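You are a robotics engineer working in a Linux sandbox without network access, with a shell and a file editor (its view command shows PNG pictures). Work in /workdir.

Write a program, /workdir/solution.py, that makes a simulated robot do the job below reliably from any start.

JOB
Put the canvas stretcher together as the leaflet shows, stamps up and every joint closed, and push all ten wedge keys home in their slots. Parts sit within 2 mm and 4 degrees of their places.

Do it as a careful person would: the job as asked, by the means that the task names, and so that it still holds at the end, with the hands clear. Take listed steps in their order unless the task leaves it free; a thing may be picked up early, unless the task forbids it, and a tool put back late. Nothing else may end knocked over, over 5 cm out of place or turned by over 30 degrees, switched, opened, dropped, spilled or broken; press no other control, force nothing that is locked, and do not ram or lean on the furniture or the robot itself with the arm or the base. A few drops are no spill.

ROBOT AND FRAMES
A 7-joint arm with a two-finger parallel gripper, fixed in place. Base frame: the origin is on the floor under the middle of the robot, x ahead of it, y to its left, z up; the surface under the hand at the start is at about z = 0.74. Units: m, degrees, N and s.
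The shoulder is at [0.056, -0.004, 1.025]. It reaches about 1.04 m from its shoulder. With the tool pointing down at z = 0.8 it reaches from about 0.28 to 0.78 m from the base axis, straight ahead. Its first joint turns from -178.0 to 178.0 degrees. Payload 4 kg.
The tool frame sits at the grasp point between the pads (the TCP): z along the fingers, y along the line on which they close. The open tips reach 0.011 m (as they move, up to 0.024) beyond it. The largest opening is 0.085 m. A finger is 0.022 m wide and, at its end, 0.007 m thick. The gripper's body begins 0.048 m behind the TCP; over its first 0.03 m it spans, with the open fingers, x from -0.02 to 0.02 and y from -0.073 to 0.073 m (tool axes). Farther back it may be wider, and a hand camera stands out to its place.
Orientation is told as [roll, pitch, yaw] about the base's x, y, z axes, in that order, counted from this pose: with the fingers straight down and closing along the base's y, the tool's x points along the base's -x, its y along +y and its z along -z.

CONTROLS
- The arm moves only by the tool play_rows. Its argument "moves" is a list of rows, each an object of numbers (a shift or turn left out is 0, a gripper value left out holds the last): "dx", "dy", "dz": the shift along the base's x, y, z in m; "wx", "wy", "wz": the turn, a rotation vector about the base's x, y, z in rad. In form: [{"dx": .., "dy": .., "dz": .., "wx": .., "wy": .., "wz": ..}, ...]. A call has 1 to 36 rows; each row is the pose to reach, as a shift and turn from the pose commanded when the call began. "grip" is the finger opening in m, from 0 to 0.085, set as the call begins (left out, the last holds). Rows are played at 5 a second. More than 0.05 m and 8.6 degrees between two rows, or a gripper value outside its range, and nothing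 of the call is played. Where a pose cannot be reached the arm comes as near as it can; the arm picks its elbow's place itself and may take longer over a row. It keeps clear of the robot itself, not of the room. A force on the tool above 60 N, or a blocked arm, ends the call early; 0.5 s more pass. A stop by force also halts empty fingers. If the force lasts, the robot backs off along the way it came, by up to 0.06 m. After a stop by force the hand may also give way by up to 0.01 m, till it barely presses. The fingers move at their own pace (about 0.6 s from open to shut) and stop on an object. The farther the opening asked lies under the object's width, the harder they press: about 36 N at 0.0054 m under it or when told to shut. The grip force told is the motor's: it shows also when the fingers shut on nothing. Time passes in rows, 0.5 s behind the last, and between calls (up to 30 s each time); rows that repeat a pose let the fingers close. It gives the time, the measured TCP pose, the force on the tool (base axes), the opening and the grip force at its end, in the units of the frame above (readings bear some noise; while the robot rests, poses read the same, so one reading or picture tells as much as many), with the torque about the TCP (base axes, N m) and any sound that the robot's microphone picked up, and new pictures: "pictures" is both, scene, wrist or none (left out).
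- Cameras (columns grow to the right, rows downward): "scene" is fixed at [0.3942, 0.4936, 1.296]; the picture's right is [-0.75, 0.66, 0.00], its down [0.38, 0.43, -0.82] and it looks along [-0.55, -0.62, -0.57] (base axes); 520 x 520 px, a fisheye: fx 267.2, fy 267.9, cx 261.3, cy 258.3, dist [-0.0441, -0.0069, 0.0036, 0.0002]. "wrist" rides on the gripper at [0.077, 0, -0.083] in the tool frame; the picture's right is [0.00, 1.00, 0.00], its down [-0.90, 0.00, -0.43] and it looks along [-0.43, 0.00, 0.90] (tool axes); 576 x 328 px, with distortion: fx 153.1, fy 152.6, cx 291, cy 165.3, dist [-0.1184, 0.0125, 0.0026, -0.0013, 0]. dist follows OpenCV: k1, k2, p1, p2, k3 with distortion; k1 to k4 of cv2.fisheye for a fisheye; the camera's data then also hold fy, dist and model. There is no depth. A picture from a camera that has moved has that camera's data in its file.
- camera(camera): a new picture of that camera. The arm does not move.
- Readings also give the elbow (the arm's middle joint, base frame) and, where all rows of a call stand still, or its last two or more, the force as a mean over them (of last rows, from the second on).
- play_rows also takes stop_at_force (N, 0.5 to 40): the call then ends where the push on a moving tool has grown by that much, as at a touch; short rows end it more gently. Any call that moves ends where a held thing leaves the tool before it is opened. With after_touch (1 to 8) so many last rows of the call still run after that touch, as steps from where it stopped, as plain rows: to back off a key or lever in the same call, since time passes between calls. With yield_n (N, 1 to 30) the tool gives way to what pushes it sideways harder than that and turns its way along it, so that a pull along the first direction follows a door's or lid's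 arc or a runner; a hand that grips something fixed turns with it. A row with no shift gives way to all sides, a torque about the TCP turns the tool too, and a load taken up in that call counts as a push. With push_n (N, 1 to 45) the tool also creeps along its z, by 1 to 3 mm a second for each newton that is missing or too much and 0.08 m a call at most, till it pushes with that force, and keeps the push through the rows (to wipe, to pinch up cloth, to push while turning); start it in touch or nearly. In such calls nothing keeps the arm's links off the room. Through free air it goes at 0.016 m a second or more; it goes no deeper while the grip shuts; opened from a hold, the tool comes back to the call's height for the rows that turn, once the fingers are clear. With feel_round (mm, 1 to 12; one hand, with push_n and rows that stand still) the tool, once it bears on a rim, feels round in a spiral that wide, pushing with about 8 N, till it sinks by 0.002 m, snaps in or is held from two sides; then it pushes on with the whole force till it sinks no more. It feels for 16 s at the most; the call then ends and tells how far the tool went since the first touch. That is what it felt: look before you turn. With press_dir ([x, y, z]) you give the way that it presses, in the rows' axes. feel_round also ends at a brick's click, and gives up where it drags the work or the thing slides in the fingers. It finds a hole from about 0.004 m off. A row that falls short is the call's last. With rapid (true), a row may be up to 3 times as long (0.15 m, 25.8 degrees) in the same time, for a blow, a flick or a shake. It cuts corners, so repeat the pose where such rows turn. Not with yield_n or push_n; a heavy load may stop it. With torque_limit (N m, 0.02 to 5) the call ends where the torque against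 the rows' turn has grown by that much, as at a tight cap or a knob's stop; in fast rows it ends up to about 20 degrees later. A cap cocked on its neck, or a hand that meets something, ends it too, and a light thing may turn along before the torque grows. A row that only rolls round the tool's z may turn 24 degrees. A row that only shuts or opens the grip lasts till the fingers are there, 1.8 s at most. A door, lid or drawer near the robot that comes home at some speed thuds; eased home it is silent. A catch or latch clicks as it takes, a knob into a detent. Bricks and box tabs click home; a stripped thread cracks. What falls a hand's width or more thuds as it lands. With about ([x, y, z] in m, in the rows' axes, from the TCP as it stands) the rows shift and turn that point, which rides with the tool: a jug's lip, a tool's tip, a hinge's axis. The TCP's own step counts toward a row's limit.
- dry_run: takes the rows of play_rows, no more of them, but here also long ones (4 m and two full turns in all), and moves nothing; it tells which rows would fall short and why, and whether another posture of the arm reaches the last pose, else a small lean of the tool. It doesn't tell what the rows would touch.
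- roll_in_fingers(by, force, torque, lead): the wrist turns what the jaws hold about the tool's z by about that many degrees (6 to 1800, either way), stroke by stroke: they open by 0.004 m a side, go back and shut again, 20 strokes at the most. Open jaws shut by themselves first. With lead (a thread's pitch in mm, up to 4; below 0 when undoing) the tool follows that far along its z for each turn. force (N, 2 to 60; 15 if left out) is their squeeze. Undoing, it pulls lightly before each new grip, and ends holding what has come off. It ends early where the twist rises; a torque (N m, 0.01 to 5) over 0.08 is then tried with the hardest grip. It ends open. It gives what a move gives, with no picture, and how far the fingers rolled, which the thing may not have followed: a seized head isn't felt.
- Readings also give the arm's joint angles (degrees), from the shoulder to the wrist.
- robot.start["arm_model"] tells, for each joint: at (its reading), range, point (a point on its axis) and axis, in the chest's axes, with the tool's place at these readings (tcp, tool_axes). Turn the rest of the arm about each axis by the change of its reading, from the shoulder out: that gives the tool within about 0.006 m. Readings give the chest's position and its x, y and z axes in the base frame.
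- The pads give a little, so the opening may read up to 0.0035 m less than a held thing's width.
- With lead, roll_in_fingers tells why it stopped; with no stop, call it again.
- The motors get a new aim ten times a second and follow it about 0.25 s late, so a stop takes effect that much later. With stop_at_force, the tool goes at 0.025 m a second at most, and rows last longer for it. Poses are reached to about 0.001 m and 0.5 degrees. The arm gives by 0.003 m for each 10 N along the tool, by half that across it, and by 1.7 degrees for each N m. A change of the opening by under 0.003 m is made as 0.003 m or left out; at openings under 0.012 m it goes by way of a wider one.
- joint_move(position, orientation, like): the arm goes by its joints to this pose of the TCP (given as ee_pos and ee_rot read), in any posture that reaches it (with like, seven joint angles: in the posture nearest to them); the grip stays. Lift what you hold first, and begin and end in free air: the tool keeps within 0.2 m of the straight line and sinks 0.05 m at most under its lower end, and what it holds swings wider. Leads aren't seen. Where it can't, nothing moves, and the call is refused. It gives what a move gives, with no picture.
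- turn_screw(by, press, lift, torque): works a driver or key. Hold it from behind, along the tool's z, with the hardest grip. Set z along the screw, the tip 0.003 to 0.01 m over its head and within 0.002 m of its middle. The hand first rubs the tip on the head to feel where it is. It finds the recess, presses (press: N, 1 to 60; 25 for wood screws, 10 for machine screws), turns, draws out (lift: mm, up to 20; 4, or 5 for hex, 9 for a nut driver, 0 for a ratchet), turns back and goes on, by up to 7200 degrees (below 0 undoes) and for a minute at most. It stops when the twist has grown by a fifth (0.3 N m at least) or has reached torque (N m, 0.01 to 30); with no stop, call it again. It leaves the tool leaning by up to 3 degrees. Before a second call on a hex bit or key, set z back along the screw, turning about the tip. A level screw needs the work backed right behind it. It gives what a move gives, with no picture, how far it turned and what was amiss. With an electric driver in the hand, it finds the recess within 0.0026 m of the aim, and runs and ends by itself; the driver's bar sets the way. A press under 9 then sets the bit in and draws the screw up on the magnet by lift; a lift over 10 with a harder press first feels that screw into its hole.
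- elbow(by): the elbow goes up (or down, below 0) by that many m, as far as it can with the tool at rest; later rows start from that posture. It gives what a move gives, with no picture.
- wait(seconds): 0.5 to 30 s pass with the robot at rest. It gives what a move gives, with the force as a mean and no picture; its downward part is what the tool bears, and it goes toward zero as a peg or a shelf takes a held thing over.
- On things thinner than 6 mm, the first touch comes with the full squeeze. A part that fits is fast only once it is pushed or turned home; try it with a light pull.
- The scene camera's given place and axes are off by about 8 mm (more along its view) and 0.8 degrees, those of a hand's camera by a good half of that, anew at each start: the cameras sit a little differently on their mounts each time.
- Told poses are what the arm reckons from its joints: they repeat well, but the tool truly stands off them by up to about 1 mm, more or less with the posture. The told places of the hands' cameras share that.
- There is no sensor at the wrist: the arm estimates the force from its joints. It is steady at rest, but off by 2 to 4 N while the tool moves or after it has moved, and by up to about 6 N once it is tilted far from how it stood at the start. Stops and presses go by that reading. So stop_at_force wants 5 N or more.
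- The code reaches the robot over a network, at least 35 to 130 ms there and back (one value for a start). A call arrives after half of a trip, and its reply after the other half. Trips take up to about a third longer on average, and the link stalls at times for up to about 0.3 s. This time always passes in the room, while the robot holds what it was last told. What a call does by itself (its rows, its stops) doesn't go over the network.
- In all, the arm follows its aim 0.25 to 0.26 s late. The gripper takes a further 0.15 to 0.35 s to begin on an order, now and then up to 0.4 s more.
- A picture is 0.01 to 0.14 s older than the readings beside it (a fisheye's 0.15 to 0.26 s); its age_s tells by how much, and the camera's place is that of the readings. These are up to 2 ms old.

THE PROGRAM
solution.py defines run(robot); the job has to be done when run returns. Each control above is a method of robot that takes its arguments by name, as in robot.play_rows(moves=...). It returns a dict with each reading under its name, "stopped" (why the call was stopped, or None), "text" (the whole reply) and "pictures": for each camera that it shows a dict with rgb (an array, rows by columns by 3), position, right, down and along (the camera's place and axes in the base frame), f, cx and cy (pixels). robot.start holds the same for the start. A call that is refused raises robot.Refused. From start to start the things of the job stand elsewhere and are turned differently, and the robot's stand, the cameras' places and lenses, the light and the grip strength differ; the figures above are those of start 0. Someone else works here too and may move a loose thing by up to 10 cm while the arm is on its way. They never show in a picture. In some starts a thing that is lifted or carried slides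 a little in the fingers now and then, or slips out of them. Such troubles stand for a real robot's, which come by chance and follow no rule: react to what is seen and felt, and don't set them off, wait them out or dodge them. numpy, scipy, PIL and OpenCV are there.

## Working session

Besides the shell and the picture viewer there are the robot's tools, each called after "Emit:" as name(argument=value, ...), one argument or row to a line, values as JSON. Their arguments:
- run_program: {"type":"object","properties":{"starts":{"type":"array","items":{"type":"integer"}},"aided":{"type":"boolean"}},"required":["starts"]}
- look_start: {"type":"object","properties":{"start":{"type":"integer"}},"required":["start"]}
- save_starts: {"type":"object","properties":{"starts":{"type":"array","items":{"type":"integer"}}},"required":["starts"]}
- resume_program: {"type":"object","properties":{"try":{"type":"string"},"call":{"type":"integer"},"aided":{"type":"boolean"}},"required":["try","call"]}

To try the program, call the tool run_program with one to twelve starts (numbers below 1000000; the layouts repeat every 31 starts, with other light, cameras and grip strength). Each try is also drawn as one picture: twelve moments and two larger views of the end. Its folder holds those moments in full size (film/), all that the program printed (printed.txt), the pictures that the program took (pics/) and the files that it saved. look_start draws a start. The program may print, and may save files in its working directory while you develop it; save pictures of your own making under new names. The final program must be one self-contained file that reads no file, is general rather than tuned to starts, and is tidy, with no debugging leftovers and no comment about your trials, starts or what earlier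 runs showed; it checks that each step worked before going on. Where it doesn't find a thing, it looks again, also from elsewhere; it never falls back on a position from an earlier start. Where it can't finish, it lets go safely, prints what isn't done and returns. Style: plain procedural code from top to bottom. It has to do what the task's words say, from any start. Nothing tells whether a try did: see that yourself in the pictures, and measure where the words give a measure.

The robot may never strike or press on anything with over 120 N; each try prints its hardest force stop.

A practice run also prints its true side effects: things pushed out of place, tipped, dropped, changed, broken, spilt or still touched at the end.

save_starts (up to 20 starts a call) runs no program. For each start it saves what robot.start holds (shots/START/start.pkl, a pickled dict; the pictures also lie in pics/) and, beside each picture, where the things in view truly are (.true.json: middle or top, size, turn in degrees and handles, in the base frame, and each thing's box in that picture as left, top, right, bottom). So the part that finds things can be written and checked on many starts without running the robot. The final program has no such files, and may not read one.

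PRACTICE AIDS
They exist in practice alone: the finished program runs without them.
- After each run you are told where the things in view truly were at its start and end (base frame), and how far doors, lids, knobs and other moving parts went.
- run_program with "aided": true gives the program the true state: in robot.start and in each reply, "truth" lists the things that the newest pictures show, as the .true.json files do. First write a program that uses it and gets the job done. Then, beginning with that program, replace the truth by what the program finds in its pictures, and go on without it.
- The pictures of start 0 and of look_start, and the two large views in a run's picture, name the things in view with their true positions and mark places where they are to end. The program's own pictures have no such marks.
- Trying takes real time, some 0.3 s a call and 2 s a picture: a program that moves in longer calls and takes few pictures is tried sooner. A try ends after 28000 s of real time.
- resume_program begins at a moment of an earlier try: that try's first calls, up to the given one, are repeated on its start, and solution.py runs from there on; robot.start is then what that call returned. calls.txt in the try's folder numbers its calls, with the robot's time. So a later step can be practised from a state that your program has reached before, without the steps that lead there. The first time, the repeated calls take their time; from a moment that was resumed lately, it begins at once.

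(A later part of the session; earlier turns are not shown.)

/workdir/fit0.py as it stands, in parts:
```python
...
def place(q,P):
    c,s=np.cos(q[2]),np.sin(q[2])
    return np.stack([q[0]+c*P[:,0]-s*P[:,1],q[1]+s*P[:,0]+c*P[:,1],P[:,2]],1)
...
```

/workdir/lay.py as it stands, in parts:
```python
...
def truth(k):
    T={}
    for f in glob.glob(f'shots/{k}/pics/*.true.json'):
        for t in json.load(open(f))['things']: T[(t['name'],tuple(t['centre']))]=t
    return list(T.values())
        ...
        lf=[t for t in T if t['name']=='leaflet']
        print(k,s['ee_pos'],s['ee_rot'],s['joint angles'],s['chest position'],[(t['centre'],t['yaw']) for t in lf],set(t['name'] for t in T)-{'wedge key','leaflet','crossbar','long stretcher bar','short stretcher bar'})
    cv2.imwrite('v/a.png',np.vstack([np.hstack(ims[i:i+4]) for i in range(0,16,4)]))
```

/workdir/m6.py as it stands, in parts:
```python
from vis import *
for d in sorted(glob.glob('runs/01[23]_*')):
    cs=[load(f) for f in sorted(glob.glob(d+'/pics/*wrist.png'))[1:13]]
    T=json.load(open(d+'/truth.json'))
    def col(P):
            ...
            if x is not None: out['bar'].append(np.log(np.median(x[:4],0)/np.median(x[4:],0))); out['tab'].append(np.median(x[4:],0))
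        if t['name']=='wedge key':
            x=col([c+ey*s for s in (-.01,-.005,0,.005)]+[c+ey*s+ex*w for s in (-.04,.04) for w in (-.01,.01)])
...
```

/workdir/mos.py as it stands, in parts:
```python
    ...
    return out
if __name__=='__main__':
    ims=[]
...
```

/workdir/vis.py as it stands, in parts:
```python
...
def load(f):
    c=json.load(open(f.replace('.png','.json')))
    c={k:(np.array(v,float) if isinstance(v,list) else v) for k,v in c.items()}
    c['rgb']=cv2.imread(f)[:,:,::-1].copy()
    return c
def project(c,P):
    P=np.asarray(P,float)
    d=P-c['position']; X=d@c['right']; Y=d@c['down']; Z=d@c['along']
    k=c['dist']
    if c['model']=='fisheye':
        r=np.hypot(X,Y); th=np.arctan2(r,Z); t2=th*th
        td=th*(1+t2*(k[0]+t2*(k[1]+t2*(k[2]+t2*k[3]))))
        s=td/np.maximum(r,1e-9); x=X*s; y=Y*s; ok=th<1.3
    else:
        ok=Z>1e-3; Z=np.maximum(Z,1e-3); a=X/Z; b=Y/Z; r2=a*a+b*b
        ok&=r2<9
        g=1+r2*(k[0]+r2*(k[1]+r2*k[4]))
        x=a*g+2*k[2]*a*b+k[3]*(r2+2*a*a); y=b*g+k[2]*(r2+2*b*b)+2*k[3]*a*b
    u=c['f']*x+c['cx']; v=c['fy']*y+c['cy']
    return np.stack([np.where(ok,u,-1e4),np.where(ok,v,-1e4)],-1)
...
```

View /workdir/v/a.png

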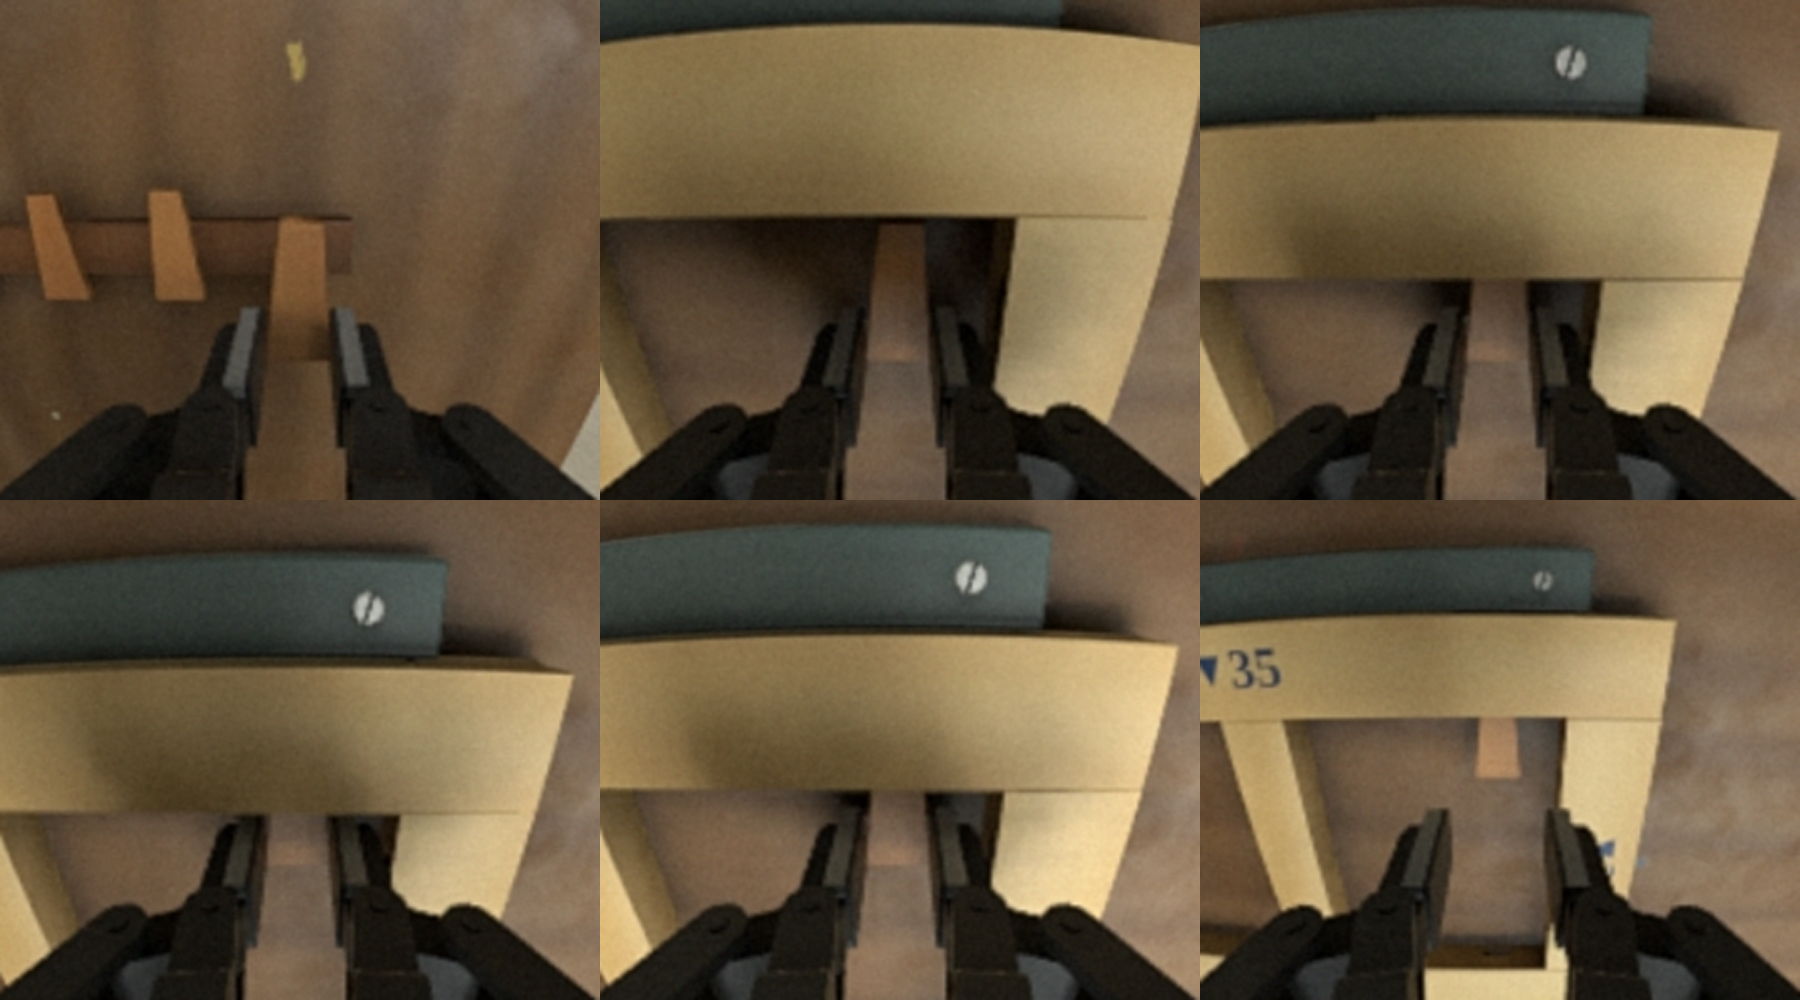

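```bash
mkdir -p /workdir/src; cd /workdir/src; cat > a_head.py <<'E'
"""Put the canvas stretcher together in the corner of the fence and push its ten keys home.

A pose in the table's plane is (x, y, angle in rad). The bench frame has its origin in the
fence's inner corner, x along the fence's long arm and y away from the robot. A bar's own x runs
along it and its slots open to its -y side; a key's own x points to its tip.
"""
import cv2
import numpy as np
from scipy.ndimage import map_coordinates
from scipy.optimize import least_squares
from scipy.spatial.transform import Rotation

TABLE, FENCE_TOP, BAR_TOP, TENON_TOP, REST_TOP = 0.740, 0.750, 0.760, 0.753, 0.7487
TABLE_X, TABLE_Y = (-0.52, 0.87), (-0.365, 0.32)
FENCE_LONG, FENCE_SHORT, FENCE_WIDTH = 0.315, 0.205, 0.024
LENGTH = {'long': 0.350, 'short': 0.240, 'cross': 0.196, 'key': 0.048}
WIDTH = {'long': 0.040, 'short': 0.040, 'cross': 0.030, 'key': 0.022}
BODY = 0.160
KEY_TIP, KEY_THICK, KEY_DEPTH = 0.012, 0.005, 0.021
QUARTER = np.pi / 2
PLACES = {'far': (0.175, -0.02, 0.0), 'left': (0.02, -0.12, QUARTER), 'right': (0.33, -0.12, -QUARTER),
          'middle': (0.175, -0.12, QUARTER), 'near': (0.175, -0.22, np.pi)}
LOWER, UPPER = 0.0040, 0.0110
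SLOTS = [('far', -0.107, LOWER), ('far', 0.043, LOWER), ('far', 0.107, LOWER),
         ('near', -0.107, LOWER), ('near', 0.043, LOWER), ('near', 0.107, LOWER),
         ('left', -0.052, UPPER), ('left', 0.052, UPPER), ('right', -0.052, UPPER), ('right', 0.052, UPPER)]

SHOULDER = np.array([0.058, 0.0, 1.025])
UPPER_ARM, FOREARM, HAND = 0.4208, 0.3143, 0.3095
CAMERA = np.array([0.077, 0.0, -0.083])
DOWN = np.diag([1.0, -1.0, -1.0])
UP = np.array([0.0, 0.0, 1.0])

BRIGHT = np.array([0.0, 1.0, 0.0])
ORANGE = np.array([2.0, 0.0, -1.0])
BLUISH = np.array([-1.0, 0.0, 1.0])

now = {}
world = {}


# ---------------------------------------------------------------- plane geometry

def wrap(angle):
    return (angle + np.pi) % (2 * np.pi) - np.pi


def unit(angle):
    return np.array([np.cos(angle), np.sin(angle), 0.0])


def put(pose, points):
    """Points given in a pose's own frame, in the outer frame. A third coordinate stays as it is."""
    points = np.array(points, float)
    c, s = np.cos(pose[2]), np.sin(pose[2])
    x, y = points[..., 0].copy(), points[..., 1].copy()
    points[..., 0], points[..., 1] = pose[0] + c * x - s * y, pose[1] + s * x + c * y
    return points


def compose(pose, inner):
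    return np.array([*put(pose, inner[:2]), wrap(pose[2] + inner[2])])


def inverse(pose):
    return np.array([*put((0, 0, -pose[2]), (-pose[0], -pose[1])), -pose[2]])


def relative(frame, pose):
    return compose(inverse(frame), pose)


def on_bench(pose):
    return compose(world['bench'], pose)


def box_distance(pose, length, width, points):
    """Distance of points from a rectangle, below zero inside it."""
    d = np.abs(put(inverse(pose), points)[..., :2]) - (length / 2, width / 2)
    return np.linalg.norm(np.maximum(d, 0), axis=-1) + np.minimum(d.max(-1), 0)


def part_distance(part, points):
    return box_distance(part['pose'], LENGTH[part['kind']], WIDTH[part['kind']], points)


def fence_distance(points):
    w = FENCE_WIDTH
    return np.minimum(box_distance(on_bench(((FENCE_LONG - w) / 2, w / 2, 0)), FENCE_LONG + w, w, points),
                      box_distance(on_bench((-w / 2, -FENCE_SHORT / 2, 0)), w, FENCE_SHORT, points))


def spine(kind, pose):
    """Points along a part's middle line."""
    x = np.linspace(-1, 1, 15) * (LENGTH[kind] - WIDTH[kind] / 2) / 2
    return put(pose, np.stack([x, 0 * x], -1))
E
cat > b_vision.py <<'E'


# ---------------------------------------------------------------- pictures

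def make_view(picture):
    u, _, vt = np.linalg.svd(np.array([picture['right'], picture['down'], picture['along']], float).T)
    return {'axes': u @ vt, 'position': np.array(picture['position'], float), 'dist': picture['dist'],
            'f': np.array([picture['f'], picture['fy']]), 'c': np.array([picture['cx'], picture['cy']]),
            'rgb': np.asarray(picture['rgb'], np.float32)}


def camera_place(view, mount):
    return view['position'] + view['axes'] @ mount[:3]


def project(view, points, mount=None):
    """Pixels of points in the hand camera, with the error of its mount taken out."""
    mount = world['mount'] if mount is None else mount
    d = (points - camera_place(view, mount)) @ view['axes'] @ Rotation.from_rotvec(mount[3:6]).as_matrix()
    z = np.maximum(d[..., 2], 1e-3)
    a, b = np.clip(d[..., 0] / z, -3, 3), np.clip(d[..., 1] / z, -3, 3)
    k1, k2, p1, p2, k3 = view['dist']
    r2 = a * a + b * b
    g = 1 + r2 * (k1 + r2 * (k2 + r2 * k3))
    return np.stack([a * g + 2 * p1 * a * b + p2 * (r2 + 2 * a * a),
                     b * g + p1 * (r2 + 2 * b * b) + 2 * p2 * a * b], -1) * view['f'] + view['c']


def in_sight(view, pixels, past_fingers=False):
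    """Which pixels lie in the picture and are not hidden by the fingers."""
    u, v = pixels[..., 0], pixels[..., 1]
    side = np.abs(u - view['c'][0])
    limit = view['c'][1] + np.where(past_fingers & (side < 11), 60, 11 + np.clip(side - 100, 0, 100) * 0.4)
    return (side < 250) & (v > 3) & (v < limit)


def plan_points(pose, size, step, z):
    x, y = [(np.arange(n) - (n - 1) / 2) * step for n in (int(size[0] / step), int(size[1] / step))]
    return put(pose, np.stack([*np.meshgrid(x, y), np.full((len(y), len(x)), z)], -1))


def plan_view(views, pose, size, step, z):
    """The plane at height z seen from straight above, as the logarithm of its colours."""
    points = plan_points(pose, size, step, z)
    total, weights = np.zeros(points.shape), np.zeros(points.shape[:2])
    for view in views:
        pixels = project(view, points).astype(np.float32)
        seen = in_sight(view, pixels).astype(np.uint8)
        fade = np.minimum(cv2.distanceTransform(seen, cv2.DIST_L2, 3), 15) ** 2
        weight = fade / ((points - view['position']) ** 2).sum(-1) ** 6
        total += weight[..., None] * np.log(cv2.remap(view['rgb'], pixels, None, cv2.INTER_LINEAR) + 6)
        weights += weight
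    return {'log': total / np.maximum(weights, 1e-12)[..., None], 'seen': weights > 0,
            'pose': np.array(pose, float), 'step': step, 'points': points}


# ---------------------------------------------------------------- finding things by their shape

def match(plan, colour, pairs, angles, contrast):
    """Score a shape at every place and angle.

    The shape is a list of pairs of boxes (x, y, length, width), one inside it and one just
    outside. A pair counts fully where the inner box exceeds the outer by the given contrast.
    Returns the best score and angle for each place."""
    step = plan['step']
    feature = np.where(plan['seen'], plan['log'] @ colour / contrast, 0).astype(np.float32)
    h, w = feature.shape
    pad = int(max(abs(b[0]) + abs(b[1]) for pair in pairs for b in pair) / step) + 2
    best, best_angle = np.full((h, w), -1, np.float32), np.zeros((h, w))
    for angle in angles:
        c, s = np.cos(angle - plan['pose'][2]), np.sin(angle - plan['pose'][2])
        cols, rows = int(w * abs(c) + h * abs(s)) + 2, int(w * abs(s) + h * abs(c)) + 2
        turn = np.array([[c, s], [-s, c]])
        warp = np.c_[turn, np.array([cols - 1, rows - 1]) / 2 - turn @ [(w - 1) / 2, (h - 1) / 2]]
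        padded = warp + [[0, 0, pad], [0, 0, pad]]
        image = cv2.warpAffine(feature, padded, (cols + 2 * pad, rows + 2 * pad))
        seen = cv2.warpAffine(plan['seen'].astype(np.float32), padded, image.shape[::-1])
        means = {}
        for size in {b[2:] for pair in pairs for b in pair}:
            kernel = tuple(2 * int(side / step / 2) + 1 for side in size)
            means[size] = np.where(cv2.blur(seen, kernel) > 0.999, cv2.blur(image, kernel), np.float32(np.nan))
        terms = []
        for pair in pairs:
            corners = [(pad + round(b[1] / step), pad + round(b[0] / step), b[2:]) for b in pair]
            inner, outer = [means[size][r:r + rows, q:q + cols] for r, q, size in corners]
            terms.append(np.tanh(np.fmax(inner - outer, np.float32(-0.1))))
        score = 0.7 * sum(terms) / len(terms) + 0.3 * np.minimum.reduce(terms)
        score = cv2.warpAffine(score, warp, (w, h), flags=cv2.INTER_LINEAR | cv2.WARP_INVERSE_MAP)
        best_angle[score > best] = angle
        best = np.maximum(best, score)
    return best, best_angle


def peaks(plan, score, angle, least):
    rows, cols = np.nonzero((score >= cv2.dilate(score, np.ones((7, 7)))) & (score > least))
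    return sorted(((float(score[r, c]), np.array([*plan['points'][r, c, :2], wrap(angle[r, c])]))
                   for r, c in zip(rows, cols)), key=lambda found: -found[0])


def bar_pairs(kind):
    length, width = LENGTH[kind], WIDTH[kind]
    span = 0.16 if kind == 'cross' else length
    piece = span / 4
    pairs = [((x * piece, side * (width / 2 - 0.006), piece, 0.007), (x * piece, side * (width / 2 + 0.008), piece, 0.007))
             for x in (-1.5, -0.5, 0.5, 1.5) for side in (-1, 1)]
    return pairs + 2 * [((end * (length / 2 - 0.009), 0, 0.009, 0.016), (end * (length / 2 + 0.009), 0, 0.009, 0.016))
                        for end in (-1, 1)]


def key_half_width(x):
    return (WIDTH['key'] + KEY_TIP) / 4 - x * (WIDTH['key'] - KEY_TIP) / 2 / LENGTH['key']


def key_pairs(margin, stations=(-0.018, 0.0, 0.018), ends=(-1, 1)):
    pairs = [((x, side * (key_half_width(x) - margin), 0.01, margin), (x, side * (key_half_width(x) + margin), 0.01, margin))
             for x in stations for side in (-1, 1)]
    return pairs + [((end * (0.024 - margin), 0, margin, 0.009), (end * (0.024 + margin), 0, margin, 0.009))
                    for end in ends]


def fence_pairs():
    w = FENCE_WIDTH
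    pairs = [((x, w / 2, 0.07, 0.012), (x, w / 2 + side * 0.021, 0.07, 0.008))
             for x in (0.05, 0.12, 0.19, 0.26) for side in (-1, 1)]
    return pairs + [((-w / 2, -y, 0.012, 0.05), (-w / 2 + side * 0.021, -y, 0.008, 0.05))
                    for y in (0.04, 0.10, 0.16) for side in (-1, 1)]


def keep_apart(candidates):
    """The best of the candidates that do not overlap one another."""
    kept = []
    for part in sorted(candidates, key=lambda p: -p['score']):
        line = spine(part['kind'], part['pose'])
        if all(part_distance(other, line).min() > 0.004 for other in kept):
            kept.append(part)
    return kept


def on_table(points):
    """Which points lie on the table and off the leaflet."""
    p = put(inverse(world['bench']), points)
    left, right, front = world['leaflet']
    return ((p[..., 0] > TABLE_X[0]) & (p[..., 0] < TABLE_X[1]) & (p[..., 1] > TABLE_Y[0]) & (p[..., 1] < TABLE_Y[1])
            & ~((p[..., 0] > left) & (p[..., 0] < right) & (p[..., 1] > front)))


def against_table(plan, pose, length, width):
    """The colour of a patch compared with that of the table around it."""
    distance = box_distance(pose, length, width, plan['points'])
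    inside, around = plan['seen'] & (distance < 0), plan['seen'] & (distance > 0.012) & (distance < 0.05)
    if not inside.any() or not around.any():
        return np.zeros(3)
    return np.median(plan['log'][inside], 0) - np.median(plan['log'][around], 0)


def find_bars(views, pose, size):
    plan = plan_view(views, pose, size, 0.003, BAR_TOP - 0.003)
    found = []
    for kind in ('long', 'short', 'cross'):
        score, angle = match(plan, BRIGHT, bar_pairs(kind), np.radians(np.arange(0, 180, 2)), 0.4)
        found += [{'kind': kind, 'pose': p, 'score': s}
                  for s, p in peaks(plan, score * on_table(plan['points']), angle, 0.42)]
    return [bar for bar in keep_apart(found) if on_table(spine(bar['kind'], bar['pose'])).mean() > 0.8]


def find_keys(views, pose, size, step, z=REST_TOP + KEY_THICK):
    plan = plan_view(views, pose, size, step, z)
    score, angle = match(plan, ORANGE, key_pairs(2 * step), np.radians(np.arange(0, 360, 5)), 0.35)
    found = keep_apart([{'kind': 'key', 'pose': p, 'score': s}
                        for s, p in peaks(plan, score * on_table(plan['points']), angle, 0.33)[:120]])
    colours = [against_table(plan, key['pose'], 0.04, 0.012) for key in found]
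    return [key for key, colour in zip(found, colours) if colour[0] > 0 and colour[1] < 0.5 and colour[0] - colour[2] > 0.06]


def find_fence(views):
    plan = plan_view(views, (0.35, 0, 0), (1.1, 1.7), 0.004, FENCE_TOP)
    score, angle = match(plan, BLUISH, fence_pairs(), np.radians(np.arange(-190, 10, 2)), 0.35)
    for _, pose in peaks(plan, score, angle, 0.45):
        x, y = put(inverse(pose), SHOULDER[:2])
        if -0.15 < x < 0.5 and -0.8 < y < -0.38:
            return fit(views, pose, fence_edges(), BLUISH, (4, 3, 2), oblique=1)[0]
    return None


def find_leaflet(views):
    """Left and right end and front of the leaflet's foot, in the bench frame."""
    plan = plan_view(views, on_bench((0.175, 0.0, 0)), (1.1, 0.5), 0.004, TABLE)
    local = put(inverse(world['bench']), plan['points'])
    change = plan['log'] - np.median(plan['log'][plan['seen'] & (local[..., 1] < 0.03)], 0)
    paper = plan['seen'] & (change @ BLUISH > 0.17) & (change @ BRIGHT > 0.2) & (local[..., 1] > 0.02)
    paper = cv2.morphologyEx(paper.astype(np.uint8), cv2.MORPH_OPEN, np.ones((3, 3)))
    count, labels, stats, _ = cv2.connectedComponentsWithStats(cv2.morphologyEx(paper, cv2.MORPH_CLOSE, np.ones((7, 7))))
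    if count < 2 or stats[1:, cv2.CC_STAT_AREA].max() < 1000:
        return -0.15, 0.5, 0.03
    points = local[labels == 1 + stats[1:, cv2.CC_STAT_AREA].argmax()]
    front = points[:, 1].min()
    foot = points[points[:, 1] < front + 0.06]
    return foot[:, 0].min(), foot[:, 0].max(), front


def stamp_side(views, pose):
    """Above zero if the stamp's arrow points to the pose's -y side, below zero if to the other."""
    step = 0.0005
    plan = plan_view(views, pose, (0.056, 0.028), step, BAR_TOP)
    if not plan['seen'].all():
        return 0.0
    ink = (np.median(plan['log'][..., 0]) - plan['log'][..., 0]).astype(np.float32)
    arrow = np.zeros((32, 24), np.float32)
    cv2.fillPoly(arrow, [np.array([(3, 26), (20, 26), (12, 5)])], 1.0)
    arrow = cv2.GaussianBlur(arrow, (0, 0), 1.5)
    arrow -= arrow.mean()
    scores = [cv2.matchTemplate(np.ascontiguousarray(image[:, :58]), arrow, cv2.TM_CCORR).max() / (arrow ** 2).sum()
              for image in (ink, ink[::-1, ::-1])]
    return float((scores[0] - scores[1]) / max(*scores, 0.1))


# ---------------------------------------------------------------- measuring things by their edges

def edges(lines, spacing=0.003):
    """Sample points (x, y, z, outward x, outward y) of lines (x0, y0, x1, y1, z) that run anticlockwise."""
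    samples = []
    for x0, y0, x1, y1, z in lines:
        length = np.hypot(x1 - x0, y1 - y0)
        for t in np.linspace(0.002, length - 0.002, max(4, int(length / spacing))) / length:
            samples.append((x0 + t * (x1 - x0), y0 + t * (y1 - y0), z, (y1 - y0) / length, (x0 - x1) / length))
    return np.array(samples)


def bar_edges(kind, sides='both', ends=True):
    a, b = LENGTH[kind] / 2, WIDTH[kind] / 2
    body, end, z = (a, b, BAR_TOP) if kind == 'long' else (BODY / 2, b - 0.004 * (kind == 'cross'), TENON_TOP)
    lines = [(body, b, -body, b, BAR_TOP)] * (sides != 'inner') + [(-body, -b, body, -b, BAR_TOP)] * (sides != 'outer')
    shape = edges(lines, 0.004)
    return np.vstack([shape, edges([(a, -end, a, end, z), (-a, end, -a, -end, z)], 0.0015)]) if ends else shape


def key_edges(z, rear=-0.024, tip=0.024):
    a, b = key_half_width(rear), key_half_width(tip)
    lines = [(rear, -a, tip, -b, z), (tip, b, rear, a, z)]
    lines += [(tip, -b, tip, b, z)] * (tip == 0.024) + [(rear, a, rear, -a, z)] * (rear == -0.024)
    return edges(lines, 0.001)


def fence_edges():
    a, b, w, z = FENCE_LONG - 0.01, FENCE_SHORT - 0.01, FENCE_WIDTH, FENCE_TOP
    return edges([(0, 0, a, 0, z), (a, w, -w, w, z), (-w, w, -w, -b, z), (0, -b, 0, 0, z)], 0.004)


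def find_edges(view, pose, shape, colour, reach, oblique):
    """For each sample of the shape, the steepest fall of the colour within reach pixels, going outward.

    An edge whose side face the camera sees is less sure and gets the weight oblique."""
    points = put(pose, shape[:, :3])
    outward = put((0, 0, pose[2]), np.c_[shape[:, 3:], np.zeros(len(shape))])
    pixels = project(view, points)
    along = project(view, points + 1e-4 * np.cross(UP, outward)) - pixels
    normal = along[:, ::-1] * (1, -1) / (np.linalg.norm(along, axis=1, keepdims=True) + 1e-12)
    normal *= np.sign((normal * (project(view, points + 1e-4 * outward) - pixels)).sum(1))[:, None]
    offsets = np.arange(-reach - 1, reach + 1.01, 0.25)
    probe = pixels[:, None] + offsets[None, :, None] * normal[:, None]
    image = view['rgb'] @ colour if colour is BRIGHT else np.log(view['rgb'] + 6) @ colour
    profile = map_coordinates(image, [probe[..., 1], probe[..., 0]], order=3, mode='nearest')
    fall = profile[:, :-6] - profile[:, 6:]
    index = np.arange(len(shape))
    k = np.clip(fall.argmax(1), 1, fall.shape[1] - 2)
    before, top, after = fall[index, k - 1], fall[index, k], fall[index, k + 1]
    offset = offsets[3:-3][k] + 0.125 * np.clip((before - after) / (before - 2 * top + after - 1e-9), -2, 2)
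    strong = top > (0.1 * profile.mean(1) if colour is BRIGHT else 0.08)
    to_camera = camera_place(view, world['mount']) - points
    weight = np.where((to_camera * outward).sum(1) < 0.02 * to_camera[:, 2], 1.0, oblique)
    weight = weight * strong * (np.abs(offset) < reach) * in_sight(view, pixels, colour is ORANGE)
    use = weight > 0
    return shape[use, :3], (pixels + offset[:, None] * normal)[use], normal[use], weight[use]


def edge_errors(view, pose, found, mount):
    points, pixels, normal, weight = found
    return (((project(view, put(pose, points), mount) - pixels) * normal).sum(1) + mount[6]) * weight


def fit(views, pose, shape, colour, reaches=(5, 3, 2), oblique=0.15):
    """Refine a pose by the shape's edges. Also returns the share of the edges that agree with it."""
    start, scale = np.array(pose, float), np.array([0.001, 0.001, 0.01])
    pose = start.copy()
    for reach in reaches:
        found = [find_edges(view, pose, shape, colour, reach, oblique) for view in views]

        def errors(p):
            return np.concatenate([edge_errors(v, p, f, world['mount']) for v, f in zip(views, found)]
                                  + [0.03 * (p - start) / scale])
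        pose = least_squares(errors, pose, loss='cauchy', f_scale=0.15 * reach, x_scale=scale).x
    agree = sum((np.abs(edge_errors(v, pose, f, world['mount'])) < f[3]).sum() for v, f in zip(views, found))
    return pose, agree / len(shape) / len(views)


def fit_mount(views, bars):
    """Find how the hand camera sits on its mount from bars seen from several sides.

    The mount is a shift, a turn, and the pixels by which bright things look wider."""
    x = np.concatenate([world['mount']] + [bar['pose'] for bar in bars])
    start = x.copy()
    scale = np.array([0.004] * 3 + [0.008] * 3 + [0.2] + [0.01, 0.01, 0.05] * len(bars))
    for reach in (9, 6, 4, 3, 2, 2):
        world['mount'] = x[:7]
        found = [(view, 7 + 3 * i, find_edges(view, x[7 + 3 * i:10 + 3 * i], bar_edges(bar['kind']), BRIGHT, reach, 0.1))
                 for view in views for i, bar in enumerate(bars)]

        def errors(y):
            return np.concatenate([edge_errors(v, y[i:i + 3], f, y[:7]) for v, i, f in found if len(f[3])]
                                  + [0.3 * (y - start) / scale])
        x = least_squares(errors, x, loss='cauchy', f_scale=0.2 * reach, x_scale=scale, max_nfev=15).x
    world['mount'] = x[:7]
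    sure = np.concatenate([edge_errors(v, x[i:i + 3], f, x[:7])[f[3] == 1] for v, i, f in found])
    return len(sure), float(np.median(np.abs(sure))) if len(sure) else 9.0
E
cd /workdir; cat > t1.py <<'E'
import sys,time,glob,json
exec(open('src/a_head.py').read()+open('src/b_vision.py').read())
import vis
def views_of(d,a=1,b=13): return [make_view(vis.load(f)) for f in sorted(glob.glob(d+'/pics/*wrist.png'))[a:b]]
NM={'long stretcher bar':'long','short stretcher bar':'short','crossbar':'cross','wedge key':'key'}
if __name__=='__main__':
  for d in sorted(glob.glob('runs/01[23]_*')):
    V=views_of(d); T=[t for t in json.load(open(d+'/truth.json')) if t['name'] in NM]
    world['mount']=np.zeros(7); t0=time.time()
    world['bench']=find_fence(V); t1=time.time(); world['leaflet']=find_leaflet(V)
    print(d,world['bench'].round(3),'sh',put(inverse(world['bench']),SHOULDER[:2]).round(3),'leaf',np.round(world['leaflet'],3))
    c=on_bench((0.175,-0.02,0))
    B=find_bars(V,c,(1.45,0.75)); t2=time.time(); K=find_keys(V,c,(1.45,0.75),0.002); t3=time.time()
    def show(p):
        t=min(T,key=lambda t:np.hypot(*(p['pose'][:2]-t['centre'][:2])));e=np.hypot(*(p['pose'][:2]-t['centre'][:2]))
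        da=np.degrees(p['pose'][2])-t['yaw']-(90 if p['kind']=='key' else 0); da=(da+180)%360-180 if p['kind']=='key' else (da+90)%180-90
        return f"{p['kind'][0]}{p['score']:.2f}"+(f"({e*1000:.0f},{da:.0f})" if e<0.015 and NM[t['name']]==p['kind'] else f"FALSE{relative(world['bench'],p['pose']).round(2)}")
    print('  ',' '.join(map(show,B+K)),'t %.1f %.1f %.1f'%(t1-t0,t2-t1,t3-t2))
E
python t1.py
```

```text
runs/012_start5 [ 0.546  0.263 -1.566] sh [ 0.261 -0.489] leaf [-0.049  0.371  0.044]
   l0.91(6,1) l0.90(6,0) s0.90(9,1) s0.86(7,-0) c0.58(11,2) k0.82(8,-2) k0.81(7,3) k0.77(8,3) k0.77(7,3) k0.77(7,3) k0.76(7,3) k0.75(6,-2) k0.70(7,-2) k0.70(6,-2) k0.67(6,3) k0.37FALSE[ 0.04 -0.22  0.43] k0.34FALSE[ 0.26 -0.01  2.96] t 2.3 3.6 2.5
runs/013_start0 [ 0.679 -0.306 -2.351] sh [ 0.219 -0.656] leaf [-0.025  0.399  0.084]
   l0.92(6,1) l0.90(7,1) c0.88(9,2) s0.87(8,1) s0.77(10,1) k0.83(6,3) k0.81(8,3) k0.79(6,0) k0.79(7,0) k0.77(8,3) k0.77(7,3) k0.76(9,-2) k0.75(7,0) k0.74(6,0) k0.70(7,0) k0.34FALSE[ 0.1  -0.24  1.57] t 2.5 3.5 2.2
runs/013_start10 [ 0.542  0.155 -1.572] sh [ 0.155 -0.484] leaf [-0.089  0.343  0.052]
   s0.92(1,1) c0.89(4,-1) l0.88(2,-1) s0.87(3,-1) l0.87(3,-1) k0.85(3,0) k0.84(2,0) k0.84(4,-5) k0.82(2,0) k0.81(3,-3) k0.81(2,0) k0.79(3,2) k0.78(3,2) k0.77(3,2) k0.77(3,-3) t 1.4 2.6 2.0
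runs/013_start11 [ 0.677 -0.307 -2.364] sh [ 0.226 -0.653] leaf [0.027 0.455 0.064]
   l0.91(6,1) c0.91(6,0) s0.90(8,0) l0.87(4,1) s0.87(7,1) k0.80(8,-1) k0.78(8,-1) k0.75(8,-1) k0.75(7,0) k0.74(8,-1) k0.73(8,-1) k0.71(7,0) k0.66(6,5) k0.65(7,0) k0.62(8,0) t 1.6 2.9 2.0
runs/013_start14 [ 0.573 -0.271 -2.339] sh [ 0.163 -0.559] leaf [-0.085  0.343  0.092]
   l0.93(6,1) s0.91(8,0) l0.91(8,1) s0.90(7,0) c0.85(10,-1) k0.80(6,1) k0.78(8,4) k0.78(7,-1) k0.77(6,1) k0.77(6,1) k0.77(6,-1) k0.75(7,1) k0.73(8,1) k0.72(8,-1) k0.68(9,-1) t 1.7 2.7 2.0
runs/013_start15 [ 0.602 -0.241 -2.359] sh [ 0.216 -0.555] leaf [-0.017  0.403  0.06 ]
   l0.93(7,-1) c0.92(7,0) l0.91(7,0) s0.89(5,-1) s0.89(5,0) k0.82(7,3) k0.81(6,2) k0.80(7,2) k0.79(5,3) k0.78(6,-2) k0.78(8,-3) k0.78(8,-3) k0.77(6,-2) k0.77(6,2) k0.77(6,-2) t 1.5 2.9 2.4
runs/013_start2 [ 0.453  0.469 -0.786] sh [ 0.053 -0.611] leaf [0.083 0.535 0.02 ]
   s0.93(8,0) c0.90(6,1) s0.90(7,-1) l0.90(6,1) l0.87(6,0) k0.79(6,1) k0.78(7,-1) k0.78(7,-1) k0.77(8,1) k0.76(7,6) k0.74(7,1) k0.72(8,4) k0.72(6,-1) k0.71(4,1) k0.69(8,-1) t 1.9 2.9 2.0
runs/013_start3 [ 0.567 -0.34  -2.344] sh [ 0.112 -0.602] leaf [-0.117  0.303  0.076]
   c0.91(1,0) s0.90(1,0) l0.89(2,1) l0.86(3,0) s0.82(1,1) k0.82(0,6) k0.81(2,1) k0.81(1,1) k0.79(4,0) k0.79(1,1) k0.78(3,0) k0.77(3,0) k0.75(1,1) k0.75(2,0) k0.73(2,0) k0.34FALSE[ 0.23 -0.22 -0.01] t 1.8 3.0 2.4
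runs/013_start4 [ 0.57  -0.268 -2.352] sh [ 0.17  -0.552] leaf [0.043 0.467 0.064]
   c0.90(8,1) l0.90(3,1) s0.90(6,0) l0.88(6,-1) s0.88(8,-1) k0.79(8,3) k0.78(8,3) k0.78(7,2) k0.75(7,2) k0.74(7,-2) k0.73(7,3) k0.72(8,2) k0.72(7,2) k0.72(7,3) k0.71(7,-3) k0.35FALSE[ 0.5  -0.14 -1.84] t 2.2 3.8 2.5
runs/013_start6 [ 0.532 -0.303 -2.354] sh [ 0.12  -0.549] leaf [0.059 0.499 0.092]
   l0.91(3,1) s0.90(3,-1) l0.90(7,-1) c0.87(6,-1) s0.87(6,-1) k0.79(5,-1) k0.78(5,-1) k0.78(3,1) k0.76(2,1) k0.75(2,-4) k0.75(6,-1) k0.74(4,-1) k0.73(7,-1) k0.73(3,1) k0.72(2,1) t 2.0 3.1 2.5
runs/013_start8 [ 0.639 -0.204 -2.359] sh [ 0.269 -0.554] leaf [-0.065  0.363  0.1  ]
   c0.93(6,0) s0.92(5,0) s0.86(7,0) l0.85(3,0) l0.67(10,-3) k0.81(5,-2) k0.79(5,-2) k0.79(6,-2) k0.79(5,-2) k0.78(7,-2) k0.78(6,-2) k0.77(5,3) k0.75(6,-2) k0.74(7,-2) k0.69(5,-2) t 1.9 3.2 2.6
```

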